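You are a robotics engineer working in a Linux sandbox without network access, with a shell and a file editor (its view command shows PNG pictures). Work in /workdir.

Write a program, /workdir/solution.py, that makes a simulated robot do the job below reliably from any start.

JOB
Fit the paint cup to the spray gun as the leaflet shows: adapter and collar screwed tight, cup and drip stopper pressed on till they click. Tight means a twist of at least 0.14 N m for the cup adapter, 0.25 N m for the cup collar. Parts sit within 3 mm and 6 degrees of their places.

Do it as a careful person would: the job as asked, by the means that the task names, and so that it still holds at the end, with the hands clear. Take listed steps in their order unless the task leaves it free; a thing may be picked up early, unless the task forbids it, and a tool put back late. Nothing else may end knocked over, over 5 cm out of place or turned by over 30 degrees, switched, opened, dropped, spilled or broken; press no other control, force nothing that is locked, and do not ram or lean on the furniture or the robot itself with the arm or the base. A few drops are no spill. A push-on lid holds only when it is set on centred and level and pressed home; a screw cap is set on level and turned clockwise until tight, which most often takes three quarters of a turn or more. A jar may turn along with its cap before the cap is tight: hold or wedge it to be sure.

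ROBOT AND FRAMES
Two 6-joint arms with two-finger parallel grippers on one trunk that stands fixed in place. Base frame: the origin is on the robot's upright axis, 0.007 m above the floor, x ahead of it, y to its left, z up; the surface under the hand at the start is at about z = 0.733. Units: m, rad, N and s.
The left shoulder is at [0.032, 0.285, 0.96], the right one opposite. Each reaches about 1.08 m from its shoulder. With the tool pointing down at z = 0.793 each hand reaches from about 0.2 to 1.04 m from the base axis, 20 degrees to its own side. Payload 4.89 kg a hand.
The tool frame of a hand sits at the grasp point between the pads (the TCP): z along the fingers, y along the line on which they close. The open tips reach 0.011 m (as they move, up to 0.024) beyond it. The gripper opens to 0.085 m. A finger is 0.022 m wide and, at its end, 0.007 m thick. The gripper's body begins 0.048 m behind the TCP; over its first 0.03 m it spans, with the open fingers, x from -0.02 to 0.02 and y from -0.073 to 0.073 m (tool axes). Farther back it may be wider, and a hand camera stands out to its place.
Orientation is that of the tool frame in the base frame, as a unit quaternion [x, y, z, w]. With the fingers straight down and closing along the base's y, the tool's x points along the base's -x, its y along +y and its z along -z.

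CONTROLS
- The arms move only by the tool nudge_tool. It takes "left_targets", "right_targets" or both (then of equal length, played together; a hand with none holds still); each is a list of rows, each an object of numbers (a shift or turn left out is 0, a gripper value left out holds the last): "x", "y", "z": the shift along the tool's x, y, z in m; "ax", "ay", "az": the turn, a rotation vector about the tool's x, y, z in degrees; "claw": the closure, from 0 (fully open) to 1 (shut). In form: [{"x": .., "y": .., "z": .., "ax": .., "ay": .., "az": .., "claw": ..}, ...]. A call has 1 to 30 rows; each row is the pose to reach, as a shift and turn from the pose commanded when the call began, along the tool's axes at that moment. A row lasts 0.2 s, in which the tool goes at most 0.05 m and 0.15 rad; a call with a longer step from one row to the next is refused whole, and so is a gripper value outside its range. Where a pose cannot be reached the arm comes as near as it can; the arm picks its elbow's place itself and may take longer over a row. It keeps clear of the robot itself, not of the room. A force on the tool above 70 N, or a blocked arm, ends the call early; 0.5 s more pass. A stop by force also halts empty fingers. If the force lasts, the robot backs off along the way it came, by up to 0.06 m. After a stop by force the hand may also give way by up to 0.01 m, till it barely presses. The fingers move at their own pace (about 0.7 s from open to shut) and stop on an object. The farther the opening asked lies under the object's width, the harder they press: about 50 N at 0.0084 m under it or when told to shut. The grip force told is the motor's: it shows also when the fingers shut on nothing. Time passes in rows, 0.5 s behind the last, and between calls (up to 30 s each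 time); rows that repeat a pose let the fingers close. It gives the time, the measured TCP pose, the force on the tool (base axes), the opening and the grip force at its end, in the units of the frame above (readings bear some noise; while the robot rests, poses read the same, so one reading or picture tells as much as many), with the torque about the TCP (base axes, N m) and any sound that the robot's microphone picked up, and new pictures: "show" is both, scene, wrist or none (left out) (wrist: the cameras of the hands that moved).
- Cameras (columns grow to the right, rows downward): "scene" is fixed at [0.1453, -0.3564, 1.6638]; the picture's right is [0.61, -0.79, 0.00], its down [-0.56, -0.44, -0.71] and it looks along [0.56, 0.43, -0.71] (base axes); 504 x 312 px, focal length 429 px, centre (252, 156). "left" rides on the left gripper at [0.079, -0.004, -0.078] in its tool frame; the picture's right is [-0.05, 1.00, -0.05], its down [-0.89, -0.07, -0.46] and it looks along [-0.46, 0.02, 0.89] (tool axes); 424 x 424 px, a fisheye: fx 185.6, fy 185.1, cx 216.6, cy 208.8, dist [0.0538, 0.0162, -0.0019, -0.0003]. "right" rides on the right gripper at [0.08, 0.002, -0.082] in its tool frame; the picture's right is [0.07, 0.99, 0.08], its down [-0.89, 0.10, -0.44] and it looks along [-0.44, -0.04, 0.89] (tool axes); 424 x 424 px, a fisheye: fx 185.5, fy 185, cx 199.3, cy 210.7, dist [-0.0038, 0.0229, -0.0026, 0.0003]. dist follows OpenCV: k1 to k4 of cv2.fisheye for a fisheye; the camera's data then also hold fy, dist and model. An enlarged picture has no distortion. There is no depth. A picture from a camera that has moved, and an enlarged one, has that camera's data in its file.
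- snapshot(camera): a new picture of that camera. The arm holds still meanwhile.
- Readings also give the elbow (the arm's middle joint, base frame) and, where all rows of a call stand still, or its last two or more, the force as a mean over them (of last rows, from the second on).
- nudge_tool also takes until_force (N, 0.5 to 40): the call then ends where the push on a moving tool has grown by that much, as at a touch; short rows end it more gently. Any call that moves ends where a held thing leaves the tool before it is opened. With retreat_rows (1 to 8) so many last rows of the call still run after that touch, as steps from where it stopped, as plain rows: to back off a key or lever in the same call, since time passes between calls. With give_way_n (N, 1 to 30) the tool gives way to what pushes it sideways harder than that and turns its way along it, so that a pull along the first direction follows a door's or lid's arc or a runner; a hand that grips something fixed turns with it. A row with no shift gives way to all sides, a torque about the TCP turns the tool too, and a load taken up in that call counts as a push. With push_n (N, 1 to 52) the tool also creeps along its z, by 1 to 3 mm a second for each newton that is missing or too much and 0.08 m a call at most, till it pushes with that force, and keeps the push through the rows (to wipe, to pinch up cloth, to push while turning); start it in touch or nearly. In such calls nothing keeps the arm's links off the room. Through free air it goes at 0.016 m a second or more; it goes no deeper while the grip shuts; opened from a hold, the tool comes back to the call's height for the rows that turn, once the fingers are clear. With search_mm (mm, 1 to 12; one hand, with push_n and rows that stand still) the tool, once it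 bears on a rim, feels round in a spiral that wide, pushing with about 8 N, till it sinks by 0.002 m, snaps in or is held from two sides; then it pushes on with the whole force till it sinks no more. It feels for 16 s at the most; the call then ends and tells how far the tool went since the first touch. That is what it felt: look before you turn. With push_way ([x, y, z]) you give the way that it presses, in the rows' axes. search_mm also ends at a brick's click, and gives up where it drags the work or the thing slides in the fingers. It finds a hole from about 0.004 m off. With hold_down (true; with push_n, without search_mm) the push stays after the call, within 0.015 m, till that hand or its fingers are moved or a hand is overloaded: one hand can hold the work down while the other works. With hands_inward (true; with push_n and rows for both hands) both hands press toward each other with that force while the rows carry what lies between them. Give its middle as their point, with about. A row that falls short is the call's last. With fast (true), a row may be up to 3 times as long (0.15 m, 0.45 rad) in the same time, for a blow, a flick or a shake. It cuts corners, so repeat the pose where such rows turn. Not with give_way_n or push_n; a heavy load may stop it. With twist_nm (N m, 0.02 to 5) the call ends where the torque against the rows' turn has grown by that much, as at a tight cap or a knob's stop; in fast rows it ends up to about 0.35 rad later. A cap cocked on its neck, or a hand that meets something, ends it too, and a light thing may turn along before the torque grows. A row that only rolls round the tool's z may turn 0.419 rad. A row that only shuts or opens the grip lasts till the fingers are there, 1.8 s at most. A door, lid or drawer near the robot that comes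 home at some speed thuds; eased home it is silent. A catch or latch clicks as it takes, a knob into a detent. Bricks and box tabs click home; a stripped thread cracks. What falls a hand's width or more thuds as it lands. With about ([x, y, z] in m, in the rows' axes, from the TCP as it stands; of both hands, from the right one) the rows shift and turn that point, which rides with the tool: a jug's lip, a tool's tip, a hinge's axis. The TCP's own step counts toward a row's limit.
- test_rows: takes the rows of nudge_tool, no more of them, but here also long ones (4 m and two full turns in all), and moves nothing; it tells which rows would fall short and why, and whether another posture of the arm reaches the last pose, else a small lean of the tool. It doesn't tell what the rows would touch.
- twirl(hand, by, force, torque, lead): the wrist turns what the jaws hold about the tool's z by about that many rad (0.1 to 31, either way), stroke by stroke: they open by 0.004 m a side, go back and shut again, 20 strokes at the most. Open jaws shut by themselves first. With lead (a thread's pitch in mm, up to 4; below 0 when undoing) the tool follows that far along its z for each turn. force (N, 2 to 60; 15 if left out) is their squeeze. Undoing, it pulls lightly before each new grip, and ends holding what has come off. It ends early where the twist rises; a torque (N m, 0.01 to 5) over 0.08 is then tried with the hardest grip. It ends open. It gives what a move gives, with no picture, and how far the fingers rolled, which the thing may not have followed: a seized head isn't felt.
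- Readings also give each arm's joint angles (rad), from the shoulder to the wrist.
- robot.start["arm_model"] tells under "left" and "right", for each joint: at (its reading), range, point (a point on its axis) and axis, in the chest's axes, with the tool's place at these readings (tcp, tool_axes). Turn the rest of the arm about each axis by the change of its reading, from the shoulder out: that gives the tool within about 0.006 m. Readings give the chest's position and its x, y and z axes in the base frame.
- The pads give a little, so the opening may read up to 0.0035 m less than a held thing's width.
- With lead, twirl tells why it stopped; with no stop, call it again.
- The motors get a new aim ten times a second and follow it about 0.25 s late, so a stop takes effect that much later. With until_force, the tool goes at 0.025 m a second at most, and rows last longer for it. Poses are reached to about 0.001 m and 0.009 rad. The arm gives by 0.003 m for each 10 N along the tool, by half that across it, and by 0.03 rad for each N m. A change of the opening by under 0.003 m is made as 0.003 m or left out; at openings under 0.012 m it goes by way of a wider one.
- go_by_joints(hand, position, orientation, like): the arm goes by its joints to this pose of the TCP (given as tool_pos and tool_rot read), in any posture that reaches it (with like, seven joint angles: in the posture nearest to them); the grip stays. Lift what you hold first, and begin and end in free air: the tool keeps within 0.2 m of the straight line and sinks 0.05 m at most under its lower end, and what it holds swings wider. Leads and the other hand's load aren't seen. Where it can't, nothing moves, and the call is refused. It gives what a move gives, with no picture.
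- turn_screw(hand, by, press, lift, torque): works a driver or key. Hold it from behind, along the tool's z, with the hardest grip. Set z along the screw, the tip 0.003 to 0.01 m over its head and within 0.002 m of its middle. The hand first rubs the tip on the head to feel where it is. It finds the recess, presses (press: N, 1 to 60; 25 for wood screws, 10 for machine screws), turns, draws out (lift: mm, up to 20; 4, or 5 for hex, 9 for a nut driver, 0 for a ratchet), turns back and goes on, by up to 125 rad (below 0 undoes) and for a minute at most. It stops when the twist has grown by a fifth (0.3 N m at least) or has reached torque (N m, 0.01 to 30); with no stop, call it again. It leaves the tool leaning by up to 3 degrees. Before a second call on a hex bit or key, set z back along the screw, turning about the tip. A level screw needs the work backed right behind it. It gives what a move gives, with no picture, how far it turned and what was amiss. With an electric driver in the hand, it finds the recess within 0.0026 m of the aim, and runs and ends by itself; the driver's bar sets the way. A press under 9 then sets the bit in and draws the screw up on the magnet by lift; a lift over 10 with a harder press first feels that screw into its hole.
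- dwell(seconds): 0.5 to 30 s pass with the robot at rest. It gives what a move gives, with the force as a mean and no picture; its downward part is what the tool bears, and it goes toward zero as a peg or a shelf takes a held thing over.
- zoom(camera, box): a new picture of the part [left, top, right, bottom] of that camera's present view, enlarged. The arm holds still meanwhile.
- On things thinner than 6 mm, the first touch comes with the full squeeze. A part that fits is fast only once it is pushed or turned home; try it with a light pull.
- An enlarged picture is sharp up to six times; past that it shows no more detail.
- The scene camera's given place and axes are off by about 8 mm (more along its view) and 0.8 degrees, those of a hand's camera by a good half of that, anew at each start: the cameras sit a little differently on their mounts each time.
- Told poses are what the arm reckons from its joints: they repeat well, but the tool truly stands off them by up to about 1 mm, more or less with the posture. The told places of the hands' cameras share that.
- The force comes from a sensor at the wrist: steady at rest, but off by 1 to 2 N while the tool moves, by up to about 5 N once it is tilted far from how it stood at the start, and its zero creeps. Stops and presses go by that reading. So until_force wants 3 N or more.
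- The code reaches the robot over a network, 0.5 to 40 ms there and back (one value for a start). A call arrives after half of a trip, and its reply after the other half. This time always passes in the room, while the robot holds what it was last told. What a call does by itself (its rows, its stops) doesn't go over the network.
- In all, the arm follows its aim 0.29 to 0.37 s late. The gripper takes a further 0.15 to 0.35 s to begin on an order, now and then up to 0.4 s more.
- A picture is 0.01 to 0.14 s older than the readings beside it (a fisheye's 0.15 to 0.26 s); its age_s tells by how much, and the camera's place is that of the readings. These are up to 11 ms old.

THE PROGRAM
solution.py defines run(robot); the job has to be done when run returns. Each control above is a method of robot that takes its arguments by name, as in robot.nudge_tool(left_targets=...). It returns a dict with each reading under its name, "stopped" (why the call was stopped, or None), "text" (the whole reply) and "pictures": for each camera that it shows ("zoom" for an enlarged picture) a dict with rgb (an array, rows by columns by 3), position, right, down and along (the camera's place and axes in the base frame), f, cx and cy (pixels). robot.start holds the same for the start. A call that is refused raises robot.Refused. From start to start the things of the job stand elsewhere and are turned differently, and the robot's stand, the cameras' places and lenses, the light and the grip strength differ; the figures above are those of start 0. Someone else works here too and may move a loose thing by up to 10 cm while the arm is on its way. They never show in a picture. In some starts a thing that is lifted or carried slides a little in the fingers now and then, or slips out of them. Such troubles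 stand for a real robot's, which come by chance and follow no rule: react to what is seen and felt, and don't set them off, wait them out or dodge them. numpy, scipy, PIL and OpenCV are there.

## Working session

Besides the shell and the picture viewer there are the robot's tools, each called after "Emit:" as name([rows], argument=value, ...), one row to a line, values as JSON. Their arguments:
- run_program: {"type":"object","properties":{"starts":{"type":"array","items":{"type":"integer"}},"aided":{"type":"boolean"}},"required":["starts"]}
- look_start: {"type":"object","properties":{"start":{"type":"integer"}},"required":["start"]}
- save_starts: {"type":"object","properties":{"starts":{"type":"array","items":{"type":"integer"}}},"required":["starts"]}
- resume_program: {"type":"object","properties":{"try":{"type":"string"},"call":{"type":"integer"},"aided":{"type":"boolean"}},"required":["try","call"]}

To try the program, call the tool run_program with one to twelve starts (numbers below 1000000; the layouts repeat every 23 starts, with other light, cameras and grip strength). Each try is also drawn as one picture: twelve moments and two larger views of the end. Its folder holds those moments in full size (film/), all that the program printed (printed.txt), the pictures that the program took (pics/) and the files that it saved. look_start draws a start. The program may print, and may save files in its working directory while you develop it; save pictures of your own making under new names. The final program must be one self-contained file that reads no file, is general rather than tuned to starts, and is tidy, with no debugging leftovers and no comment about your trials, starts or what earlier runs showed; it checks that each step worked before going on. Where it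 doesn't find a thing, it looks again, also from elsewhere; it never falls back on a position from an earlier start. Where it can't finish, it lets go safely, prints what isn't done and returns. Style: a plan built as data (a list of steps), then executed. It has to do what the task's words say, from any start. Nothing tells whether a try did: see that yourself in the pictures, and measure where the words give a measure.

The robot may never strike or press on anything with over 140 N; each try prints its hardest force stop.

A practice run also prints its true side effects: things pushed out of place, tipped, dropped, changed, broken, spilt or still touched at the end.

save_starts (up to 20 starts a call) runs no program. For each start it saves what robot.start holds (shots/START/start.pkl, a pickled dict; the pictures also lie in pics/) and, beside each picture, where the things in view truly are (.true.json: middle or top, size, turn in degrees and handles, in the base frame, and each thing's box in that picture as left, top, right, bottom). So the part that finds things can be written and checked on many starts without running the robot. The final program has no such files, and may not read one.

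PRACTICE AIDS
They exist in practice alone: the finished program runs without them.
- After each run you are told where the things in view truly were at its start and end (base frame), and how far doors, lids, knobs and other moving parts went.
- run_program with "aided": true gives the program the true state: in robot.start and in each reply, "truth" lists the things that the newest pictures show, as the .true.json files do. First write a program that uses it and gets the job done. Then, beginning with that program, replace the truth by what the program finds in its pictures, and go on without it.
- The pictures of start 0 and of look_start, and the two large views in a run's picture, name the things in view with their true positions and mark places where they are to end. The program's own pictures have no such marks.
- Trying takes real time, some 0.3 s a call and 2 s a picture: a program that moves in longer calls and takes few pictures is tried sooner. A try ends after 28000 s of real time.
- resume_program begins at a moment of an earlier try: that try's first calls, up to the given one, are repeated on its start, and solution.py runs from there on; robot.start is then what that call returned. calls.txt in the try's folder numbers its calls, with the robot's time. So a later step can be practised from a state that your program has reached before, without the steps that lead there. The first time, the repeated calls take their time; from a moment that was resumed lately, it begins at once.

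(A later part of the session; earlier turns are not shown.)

```bash
cd /workdir && cat dev/d_hand.py dev/e_room.py dev/g_cell.py
```

```text
# ---------------------------------------------------------------- the hands

SIGHT = unit([-0.25, 0, 1])  # in the tool frame
OPEN = 0.0853
COMPLIANCE = np.array([0.15, 0.15, 0.45]) * MM  # of an arm, for each newton along the base's axes
OPENINGS = ((0.0, 0.0127, 0.0343, 0.0591, OPEN), (1.0, 0.85, 0.6, 0.3, 0.0))  # gaps, and the closures that give them


@functools.lru_cache
def hand_balls(gap):
    """Balls (x, y, z, radius) that cover the gripper and its camera, in the tool frame."""
    tip, face = tip_reach(gap) / MM, gap / 2 / MM
    finger = [(x, face + 4, tip - back, 4) for x in (-7, 0, 7) for back in (4, 11)]
    finger += [(x, face + 7, tip - back, 7) for x in (-4, 4) for back in (18, 27, 36)]
    finger += [(0, face + 12, tip - 45, 13), (0, face + 24, tip - 50, 12), (0, face / 2 + 44, tip / 2 - 67, 12)]
    finger += [(x, y, z, 10) for x in (-10, 10) for y, z in ((face * 0.7 + 9, tip * 0.7 - 54), (face * 0.4 + 11, -57))]
    finger += [(0, 63, -84, 13), (0, 22, -76, 23), (-42, 20, -99, 24)]
    middle = [(0, 0, -68, 21), (81, 0, -98, 25), (55, 0, -113, 14)] + [(0, 0, z, 41) for z in (-115, -143, -172, -200)]
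    return np.r_[finger, np.array(finger) * [1, -1, 1, 1], middle] * MM


def apart(a, b):
    """The least distance between two sets of balls."""
    return (cdist(a[:, :3], b[:, :3]) - a[:, 3:] - b[:, 3]).min()


class Hand:
    """One arm with its gripper and camera."""

    def __init__(self, robot, name):
        self.robot, self.name, self.reply = robot, name, robot.start
        self.arm = Arm(robot.start, name)
        self.camera = Camera(robot.start["pictures"][name], self.pose)
        self.parking = frame(attitude(math.pi, 0), self.arm.base + [0.36, 0.13 * self.arm.side, 0.16])
        self.aim = self.pose  # the pose last commanded, from which the rows of a call count
        self.idle_force = self.force  # what the sensor read when the tool last stood in free air
        self.clicked = False
        self.load = None  # the body that it holds, in the tool frame
        self.inlet = None  # the top of the gun's inlet, as this arm reckons it

    def reading(self, name):
        return np.array(self.reply[f"{self.name}_{name}"])

    @property
    def pose(self):
        return frame(Rotation.from_quat(self.reading("tool_rot")).as_matrix(), self.reading("tool_pos"))

    @property
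    def joints(self):
        return np.delete(self.reading("joint angles"), 2)

    @property
    def gap(self):
        return float(self.reading("finger_gap"))

    @property
    def force(self):
        return self.reading("mean force" if f"{self.name}_mean force" in self.reply else "ft_force")

    @property
    def held(self):
        return self.load.moved(self.pose)

    @property
    def give(self):
        """How far the force on the tool has pushed it off its aim."""
        return (self.force - self.idle_force) * COMPLIANCE

    def play(self, poses, gap=None, **options):
        """One call through the poses. Tells whether one of the stops asked for ended it."""
        back, rows = inverse(self.aim), []
        for pose in poses:
            step = back @ pose
            values = (*step[:3, 3], *np.degrees(turn_between(np.eye(4), step)))
            rows.append({key: round(float(v), 6) for key, v in zip(("x", "y", "z", "ax", "ay", "az"), values)})
            if gap is not None:
                rows[-1]["claw"] = float(np.interp(gap, *OPENINGS))
        self.reply = self.robot.nudge_tool(**{f"{self.name}_targets": rows}, **options)
        note_reply(self)  #DBG
        self.clicked |= any("heard" in line and ("snap" in line or "click" in line)
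                            for line in self.reply["text"].splitlines())
        stopped = self.reply["stopped"] or ""
        if "out of reach" in self.reply["text"]:
            stopped = "out of reach"
        if not stopped:
            self.aim = poses[-1]
        elif "on the row's line" in stopped:
            way = unit((poses[-1] - self.aim)[:3, 3])
            self.aim = shifted(self.aim, way * (way @ (self.pose - self.aim)[:3, 3]))
        else:
            self.aim = self.pose
        expected = "asked" in stopped or "search_mm" in options or ("held thing" in stopped and not self.load)
        if stopped and not expected:
            raise Setback(f"the {self.name} hand did not get there: {stopped.split(';')[0]}")
        return bool(stopped)

    def follow(self, poses, gap=None):
        """Move through free air. There the tool comes to rest at its aim, to within the arm's smallest step."""
        poses = straight(self.aim, poses[0], 0.048, 0.14) + poses[1:] + poses[-1:]
        for first in range(0, len(poses), 30):
            if self.play(poses[first:first + 30], gap):  # the fingers have left something that they touched
                nearest = np.argmin([np.linalg.norm(pose - self.pose) for pose in poses])
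                return self.follow(poses[nearest:], gap)
        if norm((self.pose - self.aim)[:3, 3]) > MM:
            self.play([self.aim] * 2)
        self.idle_force = self.force
        miss, twist = (self.pose - self.aim)[:3, 3], turn_between(self.aim, self.pose)
        self.aim = shifted(self.aim @ frame(rotation(twist - twist.clip(-0.005, 0.005))),
                           miss - miss.clip(-0.4 * MM, 0.4 * MM))
        if norm(miss) > 1.2 * MM: note('    trimmed', miss / MM, twist)  #DBG

    def move(self, pose, step=0.02, gap=None):
        self.follow(straight(self.aim, pose, step), gap)

    def feel(self, pose, force=4.0, step=0.005):
        """Move toward a pose until the tool touches something. Tells whether it did."""
        step = max(step, norm((pose - self.aim)[:3, 3]) / 29)
        return self.play(straight(self.aim, pose, step), until_force=force)

    def search(self):
        """Push lightly down and feel round until the held part sinks or is held from two sides."""
        self.play([self.aim] * 2, push_n=9, search_mm=5, push_way=[float(v) for v in -self.aim[2, :3]])
        self.aim = shifted(self.pose, -self.give)
        note('    searched', self.reply["stopped"], self.force - self.idle_force)  #DBG

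    def set_gap(self, gap):
        self.play([self.aim] * 2, gap)

    def bear_down(self, push):
        """Lower the aim until something clicks, or the tool pushes straight down with that force."""
        height = self.pose[2, 3]
        for _ in range(16):
            miss = self.give - push * UP * COMPLIANCE
            if self.clicked or miss[2] > -0.7 * MM or self.pose[2, 3] < height - 5 * MM:
                break
            self.play([shifted(self.aim, miss.clip(-3 * MM, 3 * MM))] * 2)
            note('    bear', self.force - self.idle_force, (self.pose[2, 3] - height) / MM, (self.aim - self.pose)[:3, 3] / MM)  #DBG

    def ease_off(self):
        """Give way until the tool barely presses."""
        for _ in range(4):
            if norm(self.force - self.idle_force) > 3.5:
                self.play([shifted(self.aim, 0.8 * self.give)] * 2)

    def twist(self, centre, count=4):
        """The torque on the tool about an upright axis, which counts positive against a clockwise turn."""
        torques = []
        for _ in range(count):
            self.reply = self.robot.dwell(seconds=0.5)
            torques.append((self.reading("torque") + np.cross(self.pose[:3, 3] - centre, self.reading("ft_force")))[2])
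        note('    twist', np.mean(torques), np.std(torques), self.force)  #DBG
        return np.mean(torques)

    def look(self, point, radius):
        box = self.camera.box(apply(inverse(self.pose), point), radius)
        picture = self.robot.zoom(camera=self.name, box=box)["pictures"]["zoom"]
        return View(picture, self.camera, self.gap, norm(point - picture["position"]))

    def aimed(self, point, axes, distance):
        """The pose with these axes that has the point before the camera, clear of the fingers."""
        return frame(axes, point - axes @ (self.camera.mount[:3, 3] + distance * SIGHT))

    def sweep(self, a, b):
        """The tool's poses, a row apart, as the joints turn evenly from a to b."""
        coarse = [self.arm.chain(q)[0] for q in np.linspace(a, b, 9)]
        pace = max(max(norm(p[:3, 3] - q[:3, 3]) / 0.04, norm(turn_between(p, q)) / 0.125)
                   for p, q in zip(coarse, coarse[1:]))
        return [self.arm.chain(q)[0] for q in np.linspace(a, b, math.ceil(8 * pace) + 1)[1:]]

    def balls(self, q, gap):
        """Balls (x, y, z, radius) that cover the hand and the arm; the forearm's come last."""
        tool, (elbow, first, second, wrist) = self.arm.chain(q)
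        own = hand_balls(round(gap, 3))
        centres = [wrist, second, (wrist + second) / 2, (first + second) / 2, elbow + second - first,
                   *np.linspace(elbow, first, 7)]
        radii = [0.068, 0.068, 0.045, 0.045, 0.08, 0.075, 0.06, 0.05, 0.05, 0.05, 0.05, 0.06]
        return np.c_[np.r_[apply(tool, own[:, :3]), centres], np.r_[own[:, 3], radii]]


HOVER = 0.05 * UP
SNUG = 2.5 * MM  # the clearance that a hand is given where there is a choice


class Space:
    """The room left to one hand by the bench, the things on it and the other arm."""

    def __init__(self, hand, other_balls, bench, points):
        self.hand, self.other_balls, self.bench, self.things = hand, other_balls, bench, cKDTree(points)

    def clearance(self, q, gap, load=None):
        """How near the arm comes to anything. Finger tips may skim the bench."""
        balls = self.hand.balls(q, gap)
        if (balls[:, 2] - 1.2 * balls[:, 3]).min() < self.bench or apart(balls[:-12], balls[-7:]) < 0.01:
            return -1.0
        if load:
            balls = np.r_[balls, [(*apply(self.hand.arm.chain(q)[0], load.middle), load.extent)]]
        near = self.things.query(balls[:, :3], distance_upper_bound=0.12)[0] - balls[:, 3]
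        return min(near.min(), apart(balls, self.other_balls) + 0.003)

    def room_for(self, poses, gap):
        """The least clearance along poses that follow one another; negative if the arm cannot go that way."""
        room, before = math.inf, None
        for pose in poses:
            q = self.hand.arm.joints(pose)
            if room < 0 or q is None or (before is not None and abs(q - before).max() > 1):
                return -1.0
            room, before = min(room, self.clearance(q, gap)), q
        return room

    def strain(self, pose, gap, retreat=HOVER, least=SNUG):
        """How awkward a pose and the straight way to it are for the arm; infinite if they cannot be had."""
        room = self.room_for((shifted(pose, retreat * share) for share in (0, 0.3, 0.6, 1)), gap)
        if room < least:
            return math.inf
        q = self.hand.arm.joints(pose)
        return (5 * MM / (room + SNUG - least)) ** 2 + (0.12 / (self.hand.arm.slack(q) + 0.06)) ** 2 + 0.04 * abs(q[5])

    def route(self, goal, gap):
        """Joint angles by which the arm gets to a goal, keeping further off everything as it leaves its ends."""
        hand, start = self.hand, self.hand.joints

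        def leeway(q):
            tool = hand.arm.chain(q)[0]
            return min(self.clearance(q, gap, hand.load), tool[2, 3] - self.bench - 0.08)

        def is_free(a, b):
            steps = np.linspace(a, b, 2 + int(norm((b - a) * [1, 1, 0.7, 0.4, 0.3, 0.12]) / 0.02))
            return all(leeway(q) >= min(0.025, *(room - 0.004 + 0.03 * norm(q - end) for end, room in ends))
                       for stride in (5, 1) for q in steps[stride // 2::stride])

        def detours():
            yield []
            for lift in (0.08, 0.16, 0.3, 0.5):
                for up in np.array([[0, -lift, 0, -lift, 0, 0], [0, -2 * lift, 2 * lift, 0, 0, 0]]):
                    yield from ([start + up], [goal + up], [start + up, goal + up])
            for _ in range(150):
                change = np.random.normal([0, -0.3, 0.1, -0.1, 0, 0], 0.25, (2, 6))
                yield [start + change[0], goal + change[1]]

        ends = [(q, leeway(q)) for q in (start, goal)]
        for stops in detours():
            way = [start, *stops, goal]
            if all(hand.arm.slack(q) >= 0 for q in stops) and all(is_free(a, b) for a, b in zip(way, way[1:])):
                return way
        raise Setback(f"no free way for the {hand.name} arm")

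    def travel(self, pose, gap=None):
        hand, goal = self.hand, self.hand.arm.joints(pose)
        if goal is None:
            raise Setback(f"a pose is beyond the {hand.name} arm's reach")
        way = self.route(goal, max(hand.gap, gap or 0))
        hand.follow([row for a, b in zip(way, way[1:]) for row in hand.sweep(a, b)] + [pose], gap)


# ---------------------------------------------------------------- the robot at its bench

class Cell:
    """The two hands, and what they know of the bench and the things on it."""

    def __init__(self, robot):
        self.hands = [Hand(robot, name) for name in ("left", "right")]
        self.random = np.random.default_rng(0)
        self.middle = np.mean([hand.pose[1, 3] for hand in self.hands])
        self.bench, self.size = 0.738, 1.0  # nominal, until they are measured
        self.loose, self.fitted = {}, {}  # the parts on the bench and on the gun, by shape
        self.gun, self.gun_points = None, np.zeros((0, 3))
        self.views = []  # of the whole bench
        self.setbacks = 0  # with the present part
        unseen = self.grid(0.02).reshape(-1, 3)
        self.clutter = unseen + UP * np.interp(unseen[:, :1], (0.95, 1.05), (0.15, 0.27))

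    @property
    def clicked(self):
        """Whether the part put on last has clicked home."""
        return any(hand.clicked for hand in self.hands)

    def grid(self, step):
        return plane_grid(np.array([0.9, self.middle, self.bench]), (0.45, 0.8), step)

    def whim(self):
        """A random cost that makes a step go about it differently after each setback."""
        return 0.4 * self.setbacks * self.random.random()

    def other(self, hand):
        return self.hands[hand is self.hands[0]]

    def nearer(self, point):
        return min(self.hands, key=lambda hand: norm(point - hand.arm.base))

    def known_points(self, without=None):
        bodies = [*self.loose.values(), *self.fitted.values()]
        return np.concatenate([self.gun_points] + [body.surface() for body in bodies if body.shape is not without])

    def space(self, hand, without=None, alone=False):
        """The room that a hand has, now or with the other one parked."""
        other = self.other(hand)
        balls = other.balls(other.arm.joints(other.parking) if alone else other.joints, other.gap)
        return Space(hand, balls, self.bench, np.r_[self.clutter, self.known_points(without)])

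    def park(self, hand):
        if norm((hand.pose - hand.parking)[:3, 3]) > 0.01:
            self.space(hand).travel(hand.parking)

    def travel(self, hand, pose, gap=None):
        self.park(self.other(hand))
        self.space(hand).travel(pose, gap)

    def face(self, hand, point, heading, lean, distance):
        """Point a hand's camera at a point, from as near to the given attitude (degrees) as there is room and sight."""
        space, bearing = self.space(hand, alone=True), hand.arm.bearing(point)
        poses = [hand.aimed(point, attitude(bearing + (heading + more) * DEG, (lean + steeper) * DEG), distance * far)
                 for far in (1, 1.25, 1.6, 2) for steeper in (0, -10, 10, -20, 20, -35, 35, -55, 55, -75, 75, 90)
                 for more in range(0, 360, 20) if abs(lean + steeper) < 75]
        eyes = np.array([apply(pose, hand.camera.mount[:3, 3]) for pose in poses]) - point
        lines = point + unit(eyes)[:, None] * np.linspace(0.075, distance, 8)[:, None]
        costs = (norm(eyes - eyes[0]) / distance + 0.2 * norm([turn_between(poses[0], pose) for pose in poses])
                 + 30 * np.maximum(0.03 - space.things.query(lines)[0].min(1), 0))
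        for index in np.argsort(costs):
            if space.room_for([poses[index]], OPEN) > 0.025:
                return self.travel(hand, poses[index], OPEN)
        raise Setback(f"the {hand.name} camera cannot be brought to bear")

    def calibrate(self, hand):
        spot = np.array([0.74, self.middle + 0.15 * hand.arm.side, self.bench])
        if hand.camera.bench_colour is not None:  # it has been tried here before
            spot[:2] += self.random.uniform([-0.03, -0.15], [0.03, 0.15])
        views, pads = [], []
        for heading, lean in ((40, 35), (100, -15), (180, 0), (180, -25), (260, -15), (320, 35)):
            self.face(hand, spot, heading, lean, 0.35)
            views.append(hand.look(spot, 0.11))
            pads.append(hand.look(apply(hand.pose, [0, 0, 0.005]), OPEN / 2 + 0.012))
        pads[0].rgb = np.median([view.rgb for view in pads], axis=0)  # what lies behind the fingers drops out
        self.bench = calibrate(hand.camera, views, pads[:1], spot)
        hand.camera.calibrated = True

    def survey(self):
        """Take views of the whole bench; from other places, and farther out, if it has been done before."""
        again, self.views = bool(self.views), []
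        for hand in self.hands:
            if not hand.camera.calibrated:
                self.calibrate(hand)
            for aside in (0.03, 0.22, 0.42, 0.6)[:3 + again]:
                point = np.array([0.77, self.middle + aside * hand.arm.side, self.bench])
                point[:2] += again * self.random.uniform(-0.07, 0.07, 2)
                self.face(hand, point, 320, 22, 0.44)
                self.views += [hand.look(point + [ahead, 0, 0], 0.22) for ahead in (-0.11, 0.11)]

    def map_bench(self):
        """Note where the loose parts and all other things are in the views of the whole bench."""
        self.loose = {shape: body for shape, body in self.loose.items() if self.is_over_inlet(body)}
        for shape in PARTS:
            if shape not in self.fitted and (found := self.candidates(shape, self.views, self.gun[:3, 3])):
                self.loose.setdefault(shape, found[0])
        self.map_clutter()
        note('loose', *self.loose.values())  #DBG

    def map_clutter(self):
        self.clutter = find_clutter(self.views, self.grid(0.005), self.known_points(), self.gun[:3, 3])

    def candidates(self, shape, views, near):
        """The few places on the bench that look most like the part, with a leaning to those near a point."""
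        scored = [(score - 0.5 * max(norm(body.middle - near) - 0.25, 0), body)
                  for score, body in sightings(shape, views, self.bench, self.size)
                  if norm(body.middle - self.nearer(body.middle).arm.base) < 1.15]
        found = []
        for score, body in sorted(scored, key=lambda item: -item[0]):
            if score > 0.2 and len(found) < 3 and all(norm(body.middle - other.middle) > 0.025 for other in found):
                note('   candidate', score, body, truth_of(self, body))  #DBG
                found.append(body)
        return found

    def measure_inlet(self, hand, near):
        views = []
        for heading, lean in ((225, -20), (180, 5), (135, -20)):
            self.face(hand, near, heading, lean, 0.2)
            views.append(hand.look(near, 0.035))
        inlet, support = find_inlet(views, near, self.size)
        note('inlet', hand.name, inlet, support, (inlet.top - near) / MM)  #DBG
        if support < 0.3:
            raise Setback("the gun's inlet is not to be seen")
        hand.inlet = inlet.top

    def look_twice(self, point, radius, lean=-20, distance=0.24):
        """Views of a point from two sides; after a setback, from others than before."""
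        hand, views = self.nearer(point), []
        swing = min(self.setbacks, 3) * self.random.uniform(-15, 15)
        for heading in (215, 145):
            self.face(hand, point, heading + swing, lean, distance)
            views.append(hand.look(point, radius))
        return views

    def is_over_inlet(self, body):
        return norm((body.middle - self.gun[:3, 3])[:2]) < 0.035 and body.middle[2] > self.gun[2, 3] - 0.02

    def examine(self, guess):
        """Look closely at where a part is thought to be. Gives it, or None if it is not there."""
        views = self.look_twice(guess.middle, guess.extent + 0.03)
        if self.is_over_inlet(guess):
            return recognise_fitted(guess, views)
        return recognise(guess.shape, views, self.bench, self.size)

    def guesses(self, seat):
        """Places to look for a part: where it was, round about there, anywhere on the bench, and in its seat."""
        shape, last = seat.shape, self.loose.get(seat.shape, seat)
        spot = np.r_[last.middle[:2], self.bench]
        if self.is_over_inlet(last):
            yield seat
        if self.setbacks % 3 < 2:  # every third try begins with a fresh map
            if last.middle[2] < self.bench + last.extent + 0.01:
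                yield last
            yield from self.candidates(shape, self.look_twice(spot, 0.19, -5, 0.36), spot)
        self.survey()
        self.map_bench()
        for guess in self.candidates(shape, self.views, spot):
            self.loose[shape] = guess
            self.map_clutter()
            yield guess
        self.loose[shape] = last
        yield seat

    def locate(self, seat):
        for guess in self.guesses(seat):
            if body := self.examine(guess):
                self.loose[seat.shape] = body
                note('located', body, truth_of(self, body))  #DBG
                return body
        raise Setback(f"the {seat.shape.name} is not to be found")

    def seat(self, shape, height, hand=None):
        """The part in its place on the gun."""
        inlet = hand.inlet if hand else self.gun[:3, 3]
        return Body(shape, inlet + height * self.size * MM * UP, UP, self.size)

    def free_spot(self, shape):
        """A spot on the bench near the gun, with room round it, that both hands reach."""
        spots = self.grid(0.01).reshape(-1, 3)
        spots = spots[norm((spots - self.gun[:3, 3])[:, :2]) < 0.21]
        room = cKDTree(np.r_[self.clutter, self.known_points(shape)][:, :2]).query(spots[:, :2])[0]
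        far = np.max([norm(spots - hand.arm.base) for hand in self.hands], axis=0)
        return spots[np.argmax(np.minimum(room, 0.08) - 0.1 * far)]
```

```bash
cd /workdir && cat dev/h_plan.py dev/i_job.py
```

```text
# ---------------------------------------------------------------- choosing grasps

LEEWAY = 12 * MM  # how much wider than a part the fingers open
LEANS = np.outer([1, -1], [0, 15, 25, 35, 45, 55, 65, 75, 90, 105, 120, 135]).ravel()[1:] * DEG
SPINS = np.arange(0, 360, 15) * DEG


def cheapest(options):
    """The option with the least cost, which comes first in each."""
    return min(options, key=lambda option: option[0])


def grasp(body, azimuth, lean, bench):
    """The tool pose that takes a part with the fingers leaning from its axis, and the length (mm) that the pads hold."""
    grip, sin, cos = body.grip, math.sin(lean), math.cos(lean)
    place = axis_frame(body.foot, body.axis) @ frame(rotation(azimuth * UP))
    axes = place[:3, :3] @ attitude(0, lean)
    out, up = np.mgrid[-14:14.1:1, -10:body.shape.height:0.5]  # places for the middle of the finger tips
    band = np.linspace(grip.low, grip.high, 10)[:, None, None] * body.size - up
    inside = np.minimum(11 - abs(band * sin - out * cos), band * cos + out * sin)
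    held = np.sqrt(np.clip(inside / 8, 0, 1)).mean(0) * (grip.high - grip.low)
    corner = 11 * abs(axes[2, 0]) + ((body.width + LEEWAY) / 2 / MM + 7) * abs(axes[2, 1])
    allowed = ((up - 11 * abs(sin) + 18 * min(cos, 0) >= grip.floor * body.size)
               & ((body.foot[2] - bench) / MM + out * place[2, 0] + up * place[2, 2] - corner >= 0.8)
               & (max(body.shape.height * body.size * cos, 0) - up * cos + out * sin <= 33))
    best = np.unravel_index(np.argmax(allowed * (held - 0.01 * abs(out))), out.shape)
    tips = apply(place, np.array([out[best], 0, up[best]]) * MM)
    return frame(axes, tips - axes[:, 2] * tip_reach(body.width)), held[best] * allowed[best]


def bringing(load, target, spin):
    """The tool pose that brings a held part to the target, spun about the part's axis."""
    return axis_frame(target.foot, target.axis) @ frame(rotation(spin * UP)) @ inverse(axis_frame(load.foot, load.axis))


def band_picks(cell, space, body, rise):
    """For each lean, the best way (cost, pose, part) to take a part by its grip, with the tips so far off the bench."""
    for lean in LEANS:
        options = []
        for azimuth in SPINS + cell.whim():
            axes = axis_frame(body.foot, body.axis)[:3, :3] @ attitude(azimuth, lean)
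            if axes[2, 2] < -0.2 and abs(axes[2, 1]) < 0.55:
                pose, held = grasp(body, azimuth, lean, cell.bench + rise)
                if held > 1.5:
                    cost = (4 / held) ** 2 + (axes[2, 1] / 0.25) ** 2 + angle(axes[:, 2], -UP) ** 2
                    options.append((cost + space.strain(pose, body.width + LEEWAY) + cell.whim(), pose, body))
        if options:
            yield cheapest(options)


def rough_picks(cell, space, body):
    """Ways (cost, pose, part) to pinch a part from any side, so as to get it out of a tight place."""
    surface = body.surface(2) - body.middle
    draws = cell.random.uniform([0, -1.2, -0.25, -10, 1], [2 * math.pi, 1.2, 0.25, 10, 6], (6000, 5))
    for heading, lean, roll, aside, depth in draws:
        axes = attitude(heading, lean) @ rotation([roll, 0, 0])
        points = surface @ axes / MM - [aside, 0, depth]
        across = points[abs(points[:, 0]) < 13, 1]
        taken = replace(body, makeshift=Grip((np.ptp(across) - 5) / body.size))
        tips, gap = body.middle + axes @ [aside, (across.min() + across.max()) / 2, depth] * MM, taken.width + LEEWAY
        lowest = tips[2] - abs(axes[2, :2]) @ [11 * MM, gap / 2 + 7 * MM]
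        if lowest > cell.bench + 0.8 * MM and gap < OPEN and points[:, 2].min() > -40:
            pose = frame(axes, tips - axes[:, 2] * tip_reach(taken.width))
            cost = 4 / depth + (aside / 8) ** 2 + (roll / 0.2) ** 2 + 3 * math.sin(2 * angle(axes[:, 1], body.axis)) ** 2
            yield cost + space.strain(pose, gap, least=0), pose, taken


def best_place(cell, space, load, target):
    poses = [bringing(load, target, spin) for spin in SPINS]
    return cheapest((space.strain(pose, load.width + LEEWAY) + cell.whim(), pose) for pose in poses)


def resting_places(cell, shape):
    """Ways to let a part go just over a free spot, each with a cost for taking it up again."""
    spot = cell.free_spot(shape) + 8 * MM * UP
    bearing = cell.nearer(cell.gun[:3, 3]).arm.bearing(spot)
    stances = [(12, 180, 0)] + [(0, 0, 0)] * (0 in shape.tilts)
    for cost, heading in ((2, 180), (2.5, 150), (2.5, 210), (3, 90), (3, 270), (5, 0)):
        stances.append((cost, shape.tilts[-2], heading))
        if shape.radius > 0.8 * shape.height:  # a flat part settles on its foot by itself
            stances.append((1, 30, heading))
    return [(cost, shape.resting(spot, tilt, bearing + heading * DEG, cell.size))
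            for cost, tilt, heading in sorted(stances)]


def plan_carry(cell, body, seat):
    """A hand, the part as it is to be taken, the poses to pick and to place it, and its place then.

    That is its seat, or else a better place on the bench."""
    spaces = [cell.space(hand, body.shape, alone=True) for hand in cell.hands]
    places = resting_places(cell, body.shape)
    ways = [(detour + 300 * rise, functools.partial(band_picks, body=replace(body, makeshift=grip), rise=rise), targets)
            for detour, grip, targets in ((0, None, [(0, seat)]), (8, body.shape.widest, places))
            for rise in (0, 5 * MM, 20 * MM)]
    ways.append((18, functools.partial(rough_picks, body=body),
                 [(cost / 4 + 9 * abs(place.axis[2] - body.axis[2]), place) for cost, place in places]))
    best = (math.inf,)
    for (detour, picks, targets), space in itertools.product(ways, spaces):
        picks = sorted(picks(cell, space), key=lambda pick: pick[0])[:20] if detour < best[0] else []
        for (extra, target), (cost, pick, taken) in itertools.product(targets, picks):
            if detour + extra + cost < best[0]:
                more, place = best_place(cell, space, taken.moved(inverse(pick)), target)
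                best = cheapest([best, (detour + extra + cost + more, space.hand, taken, pick, place, target)])
    if math.isinf(best[0]):
        raise Setback(f"there is no way to take the {body.shape.name}")
    note('carry', best[0], best[1].name, best[2].makeshift, 'pick', _att(best[3]), 'place', _att(best[4]), 'seat' if best[5] is seat else best[5], body.moved(inverse(best[3])))  #DBG
    return best[1:]


def plan_press(cell, body, gap):
    """A hand, and the pose in which the lowest edge of its finger tips lies across the middle of the part's top."""
    options = []
    for hand in cell.hands:
        space = cell.space(hand, body.shape, alone=True)
        for heading, lean in itertools.product(SPINS, np.array([-80, -65, -50, 50, 65, 80]) * DEG):
            axes = attitude(heading, lean)
            pose = frame(axes, body.top - axes @ [-math.copysign(9.5 * MM, lean), 0, tip_reach(gap)])
            cost = 3 * math.cos(lean) ** 2 + norm((pose - hand.pose)[:3, 3]) + 0.1 * norm(turn_between(hand.pose, pose))
            options.append((cost + space.strain(pose, gap) + cell.whim(), hand, pose))
    cost, hand, pose = cheapest(options)
    if math.isinf(cost):
        raise Setback(f"there is no way to press the {body.shape.name}")
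    note('press', cost, hand.name, _att(pose))  #DBG
    return hand, pose


NOTCH = 6 * DEG  # the turn in each row of a screwing stroke


def turning_grips(cell, hand, body):
    """For each lean, the grips on an upright part, a notch apart and clockwise: (pose, joints, balls) or None."""
    space, gap = cell.space(hand, body.shape, alone=True), body.width + LEEWAY
    for lean in np.array([-45, -35, -25, -15, 0, 20, 35, 50]) * DEG:
        first, grips = grasp(body, 0, lean, cell.bench)[0], []
        for turn in np.arange(0, 2 * math.pi - 1e-6, NOTCH):
            pose = turned(first, -turn * UP, body.foot)
            q, above = hand.arm.joints(pose), hand.arm.joints(shifted(pose, 0.7 * HOVER))
            fine = all(joints is not None and hand.arm.slack(joints) > 0.05 for joints in (q, above))
            fine = fine and min(space.clearance(q, gap), space.clearance(above, gap)) > SNUG
            grips.append((pose, q, hand.balls(q, gap)) if fine else None)
        yield lean, grips


def best_stroke(lean, grips, balls=None):
    """The cost and the poses of the longest stroke through such grips that keeps clear of the balls."""
    grips = [grip if grip and (balls is None or apart(grip[2], balls) > 0) else None for grip in grips]
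    longest, stroke = [], []
    for grip in grips * 2:
        if not grip or (stroke and abs(grip[1] - stroke[-1][1]).max() > 0.3):
            stroke = []
        stroke = stroke + [grip] if grip else stroke
        longest = max(longest, stroke, key=len)
    spare = max(len(longest) - 30, 0) // 2
    poses = [grip[0] for grip in longest[spare:spare + 30]]
    return (30 / len(poses) + lean ** 2 if len(poses) > 6 else math.inf), poses


def side_holds(cell, hand, body):
    """The ways (cost, pose, balls) in which a hand can hold an upright part from the side."""
    space, gap = cell.space(hand, body.shape, alone=True), body.width + 2 * LEEWAY
    for heading, lean in itertools.product(hand.arm.bearing(body.foot) + SPINS, np.array([-85, -69, 69, 85]) * DEG):
        axes = attitude(heading, lean)
        for depth in range(8, -17, -3):  # of the finger tips past the part's axis, in mm
            pose = frame(axes, body.at(body.grip.low + 6) - axes[:, 2] * (tip_reach(body.width) - depth * MM))
            if math.isfinite(cost := space.strain(pose, gap, -0.06 * axes[:, 2])):
                yield cost + 8 - depth, pose, hand.balls(hand.arm.joints(pose), body.width)
                break


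def plan_screwing(cell, body, steadied):
    """The hand that turns a part, the poses of its stroke, and the pose in which the other holds the steadied part."""
    options = [(math.inf,)]
    for hand in cell.hands:
        holds = list(side_holds(cell, cell.other(hand), steadied)) if steadied else [(0, None, None)]
        for (lean, grips), (more, hold, balls) in itertools.product(turning_grips(cell, hand, body), holds):
            cost, stroke = best_stroke(lean, grips, balls)
            options.append((cost + more / 3 + norm(body.top - hand.arm.base) + cell.whim(), hand, stroke, hold))
    best = cheapest(options)
    if math.isinf(best[0]):
        raise Setback(f"there is no way to turn the {body.shape.name}")
    note('screwing', best[0], best[1].name, _att(best[2][0]), len(best[2]), best[3] is not None and _att(best[3]))  #DBG
    return best[1:]


# ---------------------------------------------------------------- handling the parts

FIRM, HARD = 5 * MM, 10 * MM  # how far under a part's width the fingers are driven


def open_round(hand, body):
    hand.set_gap(body.width + LEEWAY)


def holds(hand, body):
    return -4 * MM < hand.gap - body.width < 2 * MM


def close_on(hand, body, squeeze):
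    hand.set_gap(max(body.width - squeeze, 0))
    if not holds(hand, body):
        note('   gap', hand.gap, body.width)  #DBG
        raise Setback(f"the fingers did not close on the {body.shape.name}")


def close_view(hand, body):
    return [hand.look(body.middle, body.extent + 0.014)]


def still_there(hand, body):
    seen, support = fit(body, close_view(hand, body), freedoms(2 * MM * ALONG_BENCH, [0.05 * UP], 0.01))
    note('  there', support, (seen.middle - body.middle) / MM, truth_of(hand, seen))  #DBG
    if support < 0.2 or norm(seen.middle - body.middle) > 4 * MM:
        raise Setback(f"the {body.shape.name} is no longer where it was")
    return replace(seen, size=body.size)


def pick_up(cell, hand, body, pose):
    cell.travel(hand, shifted(pose, HOVER), body.width + LEEWAY)
    seen = still_there(hand, body)
    pose = shifted(pose, (seen.middle - body.middle) * [1, 1, 0])
    if hand.feel(pose):
        note('  touched', (hand.pose - pose)[:3, 3] / MM)  #DBG
        if hand.pose[2, 3] > pose[2, 3] + 2 * MM:
            raise Setback(f"the fingers met something over the {body.shape.name}")
        hand.move(shifted(hand.aim, (tip_reach(body.width) - tip_reach(hand.gap) + MM) * UP))
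    load = still_there(hand, seen).moved(inverse(hand.pose))
    if body.grip.high:
        close_on(hand, body, HARD)
        hand.load = replace(load, foot=load.foot * [1, 0, 1], axis=unit(load.axis * [1, 0, 1]))  # the pads centre it
    else:
        hand.set_gap(0)
        hand.load = replace(load, makeshift=Grip(max(hand.gap / MM, 6) / body.size))
    del cell.loose[body.shape]
    hand.move(shifted(hand.aim, HOVER), 0.012)
    check_grip(hand)


def check_grip(hand):
    if not holds(hand, hand.load):
        raise Setback(f"the {hand.load.shape.name} has slipped out of the fingers")


def look_at_load(hand):
    """See whether the part has slid in the fingers, and if so, where to."""
    check_grip(hand)
    x, y, z = hand.pose[:3, :3].T
    held = hand.held
    views, free = close_view(hand, held), freedoms([MM * x, 0.3 * MM * y, MM * z], [0.05 * y], 0.005)
    fits = [fit(held, views, free)]
    if fits[0][1] < 0.7:
        slides = [3.5 * MM * (i * x + j * z) for i in range(-3, 4) for j in range(-1, 4)]
        fits += [fit(replace(held, foot=held.foot + slide), views, free) for slide in slides if slide[2] < 2 * MM]
    seen, support = max(fits, key=lambda result: result[1] - 10 * norm(result[0].middle - held.middle))
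    note('  load', support, (seen.foot - held.foot) / MM, angle(seen.axis, held.axis) / DEG, fits[0][1], 'prior', truth_of(hand, held), 'seen', truth_of(hand, seen))  #DBG
    if support > 0.35 and max(norm(seen.foot - held.foot), norm(seen.top - held.top)) > 1.5 * MM:
        hand.load = replace(seen, size=held.size).moved(inverse(hand.pose))


def aligned(pose, load, target):
    """The pose, changed by as little as puts the held part on the target."""
    held = load.moved(pose)
    turn = unit(np.cross(held.axis, target.axis)) * angle(held.axis, target.axis)
    return shifted(turned(pose, turn, held.foot), target.foot - held.foot)


def let_go(cell, hand):
    hand.ease_off()
    body, hand.load = hand.held, None
    cell.loose[body.shape] = body
    open_round(hand, body)
    hand.move(shifted(hand.aim, HOVER), 0.012)


def put_down(cell, hand, pose, place):
    cell.travel(hand, shifted(pose, HOVER))
    look_at_load(hand)
    pose = aligned(pose, hand.load, place)
    hand.move(shifted(pose, HOVER / 2))
    hand.feel(shifted(pose, -20 * MM * UP))
    let_go(cell, hand)


def lower_onto(cell, hand, pose, seat):
    """Lower the held part into its seat, feeling round for the way in wherever it lands on a rim."""
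    def proud():
        check_grip(hand)
        note('  at', (hand.held.foot - seat.foot) / MM, 'proud', (hand.held.foot - seat.foot)[2] / MM)  #DBG
        return (hand.held.foot - seat.foot)[2]

    cell.travel(hand, shifted(pose, HOVER))
    hand.clicked = cell.other(hand).clicked = False
    for _ in range(3):
        look_at_load(hand)
        pose = aligned(pose, hand.load, seat)
        hand.move(shifted(pose, 0.6 * HOVER))
        if hand.feel(shifted(pose, -8 * MM * UP), step=0.003):
            note('  touch', True, (hand.held.foot - seat.foot) / MM)  #DBG
            before, now = math.inf, proud()
            while 1.5 * MM < now < before - 1.5 * MM:
                hand.search()
                before, now = now, proud()
            if now < 2.5 * MM:
                return
        hand.move(shifted(pose, 0.6 * HOVER), 0.01)
    raise Setback(f"the {seat.shape.name} does not go into its seat")


def sits(body, seat):
    if body is None:
        return False
    off = body.middle - seat.middle
    note('  seat', off / MM, angle(body.axis, UP) / DEG, truth_of(0, seat))  #DBG
    return max(norm(off[:2]), off[2]) < 3 * MM and angle(body.axis, seat.axis) < 5 * DEG


def check_seat(cell, hand, seat):
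    """See that a part sits in its seat: from where the hand is, and if in doubt from two more sides."""
    if not (sits(recognise_fitted(seat, close_view(hand, seat)), seat) or sits(cell.examine(seat), seat)):
        raise Setback(f"the {seat.shape.name} does not sit in its place")


def run_down(hand, body, stroke, limit):
    """Turn a part clockwise, stroke by stroke, until it resists. Gives the angle turned."""
    total, press = 0.0, -2.5 * MM * UP
    while total < 7 * 2 * math.pi:
        close_on(hand, body, FIRM)
        hand.play([shifted(stroke[0], press)])
        stopped = hand.play([shifted(pose, press) for pose in stroke[1:]], twist_nm=limit)
        turn = norm(turn_between(stroke[0], hand.pose))
        total += turn
        note('  stroke', stopped, total / DEG, hand.reading("torque")[2], hand.force, (hand.pose - stroke[0])[2, 3] / MM)  #DBG
        open_round(hand, body)
        hand.play(stroke[:round(turn / NOTCH) + 1:2][::-1] + stroke[:1], fast=True)
        if stopped:
            return total
    raise Setback(f"the {body.shape.name} does not get tight")


def tighten(hand, body, stroke, twist):
    """Turn on in small steps until the twist is measured. Tells whether it was."""
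    zero = hand.twist(body.foot, 2)
    close_on(hand, body, HARD)
    felt = 0.0
    for turn in np.arange(2.5, 36, 2.5) * DEG:
        hand.play([turned(stroke[0], -turn * UP, body.foot)])
        if (felt := hand.twist(body.foot) - zero) >= twist:
            break
    open_round(hand, body)
    note('  tighten', felt, turn / DEG, 'zero after', hand.twist(body.foot, 2) - zero)  #DBG
    hand.move(stroke[0])
    return felt >= twist


# ---------------------------------------------------------------- the steps

def look_round(cell, _):
    cell.survey()
    gun = find_gun(cell.views, cell.grid(0.005), cell.size)
    if gun is None:
        raise Setback("the gun is not to be found")
    views = [view for view in cell.views if sample(view.unhidden, [view.project(gun[:3, 3] + 0.03 * np.r_[ALONG_BENCH, -ALONG_BENCH])]).all()]
    gun[:3, 3] = find_inlet(views, gun[:3, 3], cell.size)[0].top
    cell.gun, cell.size = gun, np.clip((gun[2, 3] - cell.bench) / (GUN_HEIGHT * MM), 0.85, 1.15)
    cell.gun_points = gun_points(gun, cell.bench, cell.size)
    cell.map_bench()
    for hand in cell.hands[::-1]:
        cell.measure_inlet(hand, gun[:3, 3])
    gun[:3, 3] = cell.nearer(gun[:3, 3]).inlet
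    cell.size = (gun[2, 3] - cell.bench) / (GUN_HEIGHT * MM)
    cell.gun_points = gun_points(gun, cell.bench, cell.size)
    note('size', cell.size, 'bench', cell.bench)  #DBG


def set_on(cell, step):
    seat = cell.seat(step.part, step.height)
    for _ in range(4):
        body = cell.locate(seat)
        if sits(body, seat):
            break
        hand, body, pick, place, target = plan_carry(cell, body, seat)
        pick_up(cell, hand, body, pick)
        if target is seat:
            seat = cell.seat(step.part, step.height, hand)
            lower_onto(cell, hand, place, seat)
            let_go(cell, hand)
            check_seat(cell, hand, seat)
            break
        put_down(cell, hand, place, target)
    else:
        raise Setback(f"no grasp brings the {step.part.name} to the gun")
    del cell.loose[step.part]
    cell.fitted[step.part] = seat


def press_home(cell, step):
    if cell.clicked:
        return
    body = cell.seat(step.part, step.height)
    gap = max(2 * step.part.outline[-1][0] * cell.size - 8.5, 2) * MM
    hand, pose = plan_press(cell, body, gap)
    seat = cell.seat(step.part, step.height, hand)
    pose = shifted(pose, seat.foot - body.foot)
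    cell.travel(hand, shifted(pose, HOVER / 2), gap)
    if not hand.feel(shifted(pose, -6 * MM * UP), step=0.003):
        raise Setback(f"the {step.part.name} is not under the fingers")
    note('  touch', (hand.pose - pose)[:3, 3] / MM)  #DBG
    hand.bear_down(52)
    hand.move(shifted(pose, HOVER / 2), 0.006)
    cell.face(hand, seat.middle, 180, -20, 0.2)
    if not cell.clicked:
        raise Setback(f"the {step.part.name} did not click")
    check_seat(cell, hand, seat)


def screw_tight(cell, step):
    body = cell.seat(step.part, step.height + 3)  # half way down its thread
    steadied = cell.fitted.get(step.steadied)
    hand, stroke, hold = plan_screwing(cell, body, steadied)
    stroke = [shifted(pose, hand.inlet - cell.gun[:3, 3]) for pose in stroke]
    seat, helper = cell.seat(step.part, step.height, hand), cell.other(hand)
    if steadied:
        cell.travel(helper, hold @ frame(origin=-0.06 * UP), steadied.width + 2 * LEEWAY)
        if helper.feel(hold, 8):
            raise Setback(f"the fingers met something beside the {step.steadied.name}")
        helper.set_gap(steadied.width - 2 * HARD)  # at full stretch the tips stop short of the widest place
        note('  hold', helper.gap / MM, steadied.width / MM, helper.force)  #DBG
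        if helper.gap < steadied.width - 1.6 * HARD:
            raise Setback(f"the fingers did not close on the {step.steadied.name}")
    else:
        cell.park(helper)
    cell.space(hand).travel(shifted(stroke[0], HOVER * 0.7), body.width + LEEWAY)
    if hand.feel(stroke[0]):
        raise Setback(f"the fingers met something over the {step.part.name}")
    tight = False
    for _ in range(8):
        run_down(hand, seat, stroke, 0.9 * step.twist)
        if tight := tighten(hand, seat, stroke, 1.3 * step.twist + 0.035):
            break
    hand.move(shifted(stroke[0], HOVER * 0.7), 0.012)
    if steadied:
        helper.set_gap(steadied.width + 2 * LEEWAY)
        helper.move(hold @ frame(origin=-0.06 * UP))
    if not tight:
        raise Setback(f"the {step.part.name} does not get tight")
    check_seat(cell, hand, seat)


@dataclass(frozen=True)
class Step:
    text: str
    act: object
    part: Shape = None
    height: float = 0.0  # of the part's foot over the inlet's top once the step is done, in mm at nominal size
    twist: float = 0.0  # N m
    steadied: Shape = None  # the part that the other hand keeps from turning


PLAN = [
    Step("find the gun and the parts", look_round),
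    Step("put the strainer into the inlet", set_on, STRAINER, -10.3),
    Step("set the adapter on the inlet", set_on, ADAPTER, -6.3),
    Step("screw the adapter tight", screw_tight, ADAPTER, -11.0, twist=0.14),
    Step("set the cup on the adapter", set_on, CUP, 5.8),
    Step("press the cup on till it clicks", press_home, CUP, 5.0),
    Step("put the sieve into the cup", set_on, SIEVE, 66.0),
    Step("put the lid on", set_on, LID, 81.8),
    Step("set the collar on the cup", set_on, COLLAR, 75.9),
    Step("screw the collar tight", screw_tight, COLLAR, 69.3, twist=0.25, steadied=CUP),
    Step("set the drip stopper into the lid", set_on, STOPPER, 105.8),
    Step("press the drip stopper in till it clicks", press_home, STOPPER, 104.2),
]
TRIES = 9


def draw_back(cell, hand):
    """Raise the hand, or draw it back along its fingers: whichever the arm can do, and gives it more room."""
    space, back = cell.space(hand), -0.06 * hand.aim[:3, 2]
    poses = [shifted(hand.aim, shift) for shift in (HOVER, (HOVER + back) / 2, back, 0 * UP)]
    poses = [pose for pose in poses if hand.arm.joints(pose) is not None][:1 if hand.load else 3]
    if poses:
        hand.move(max(poses, key=lambda pose: min(space.room_for([pose], hand.gap), 4 * MM)), 0.012)


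def recover(cell, hand):
    """After a setback, lay down what the hand holds, or open it, and draw it back."""
    if hand.load and not holds(hand, hand.load):
        cell.loose[hand.load.shape], hand.load = hand.held, None
    if hand.load:
        draw_back(cell, hand)
        space = cell.space(hand, alone=True)
        options = [(*best_place(cell, space, hand.load, place), extra, place)
                   for extra, place in resting_places(cell, hand.load.shape)]
        _, pose, _, place = min(options, key=lambda option: option[0] + option[2])
        put_down(cell, hand, pose, place)
    elif cell.space(hand).clearance(hand.joints, hand.gap) < 0.02 or hand.pose[2, 3] < cell.bench + 0.08:
        hand.ease_off()
        hand.set_gap(hand.gap + LEEWAY)
        draw_back(cell, hand)


def run(robot):
    cell = Cell(robot)

    def works(act, subject):
        try:
            act(cell, subject)
        except (Setback, robot.Refused) as trouble:
            print(f"Setback: {trouble}")
            return False
        return True

    parts, done = [step.part for step in PLAN], 0
    while done < len(PLAN) and cell.setbacks < TRIES:
        step = PLAN[done]
        note('STEP', step.text)  #DBG
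        if works(step.act, step):
            done += 1
            cell.setbacks *= step.part in parts[done:]
            continue
        cell.setbacks += 1
        for hand in cell.hands:
            any(works(recover, hand) for _ in range(2))
        if step.part in cell.fitted:  # go back, and see first whether it is still in its place
            cell.loose[step.part] = cell.fitted.pop(step.part)
        done = parts.index(step.part)
    for hand in cell.hands:
        works(Cell.park, hand)
    left = "; ".join(step.text for step in PLAN[done:])
    print(f"Not done: {left}" if left else "Done: the cup is fitted.")
```

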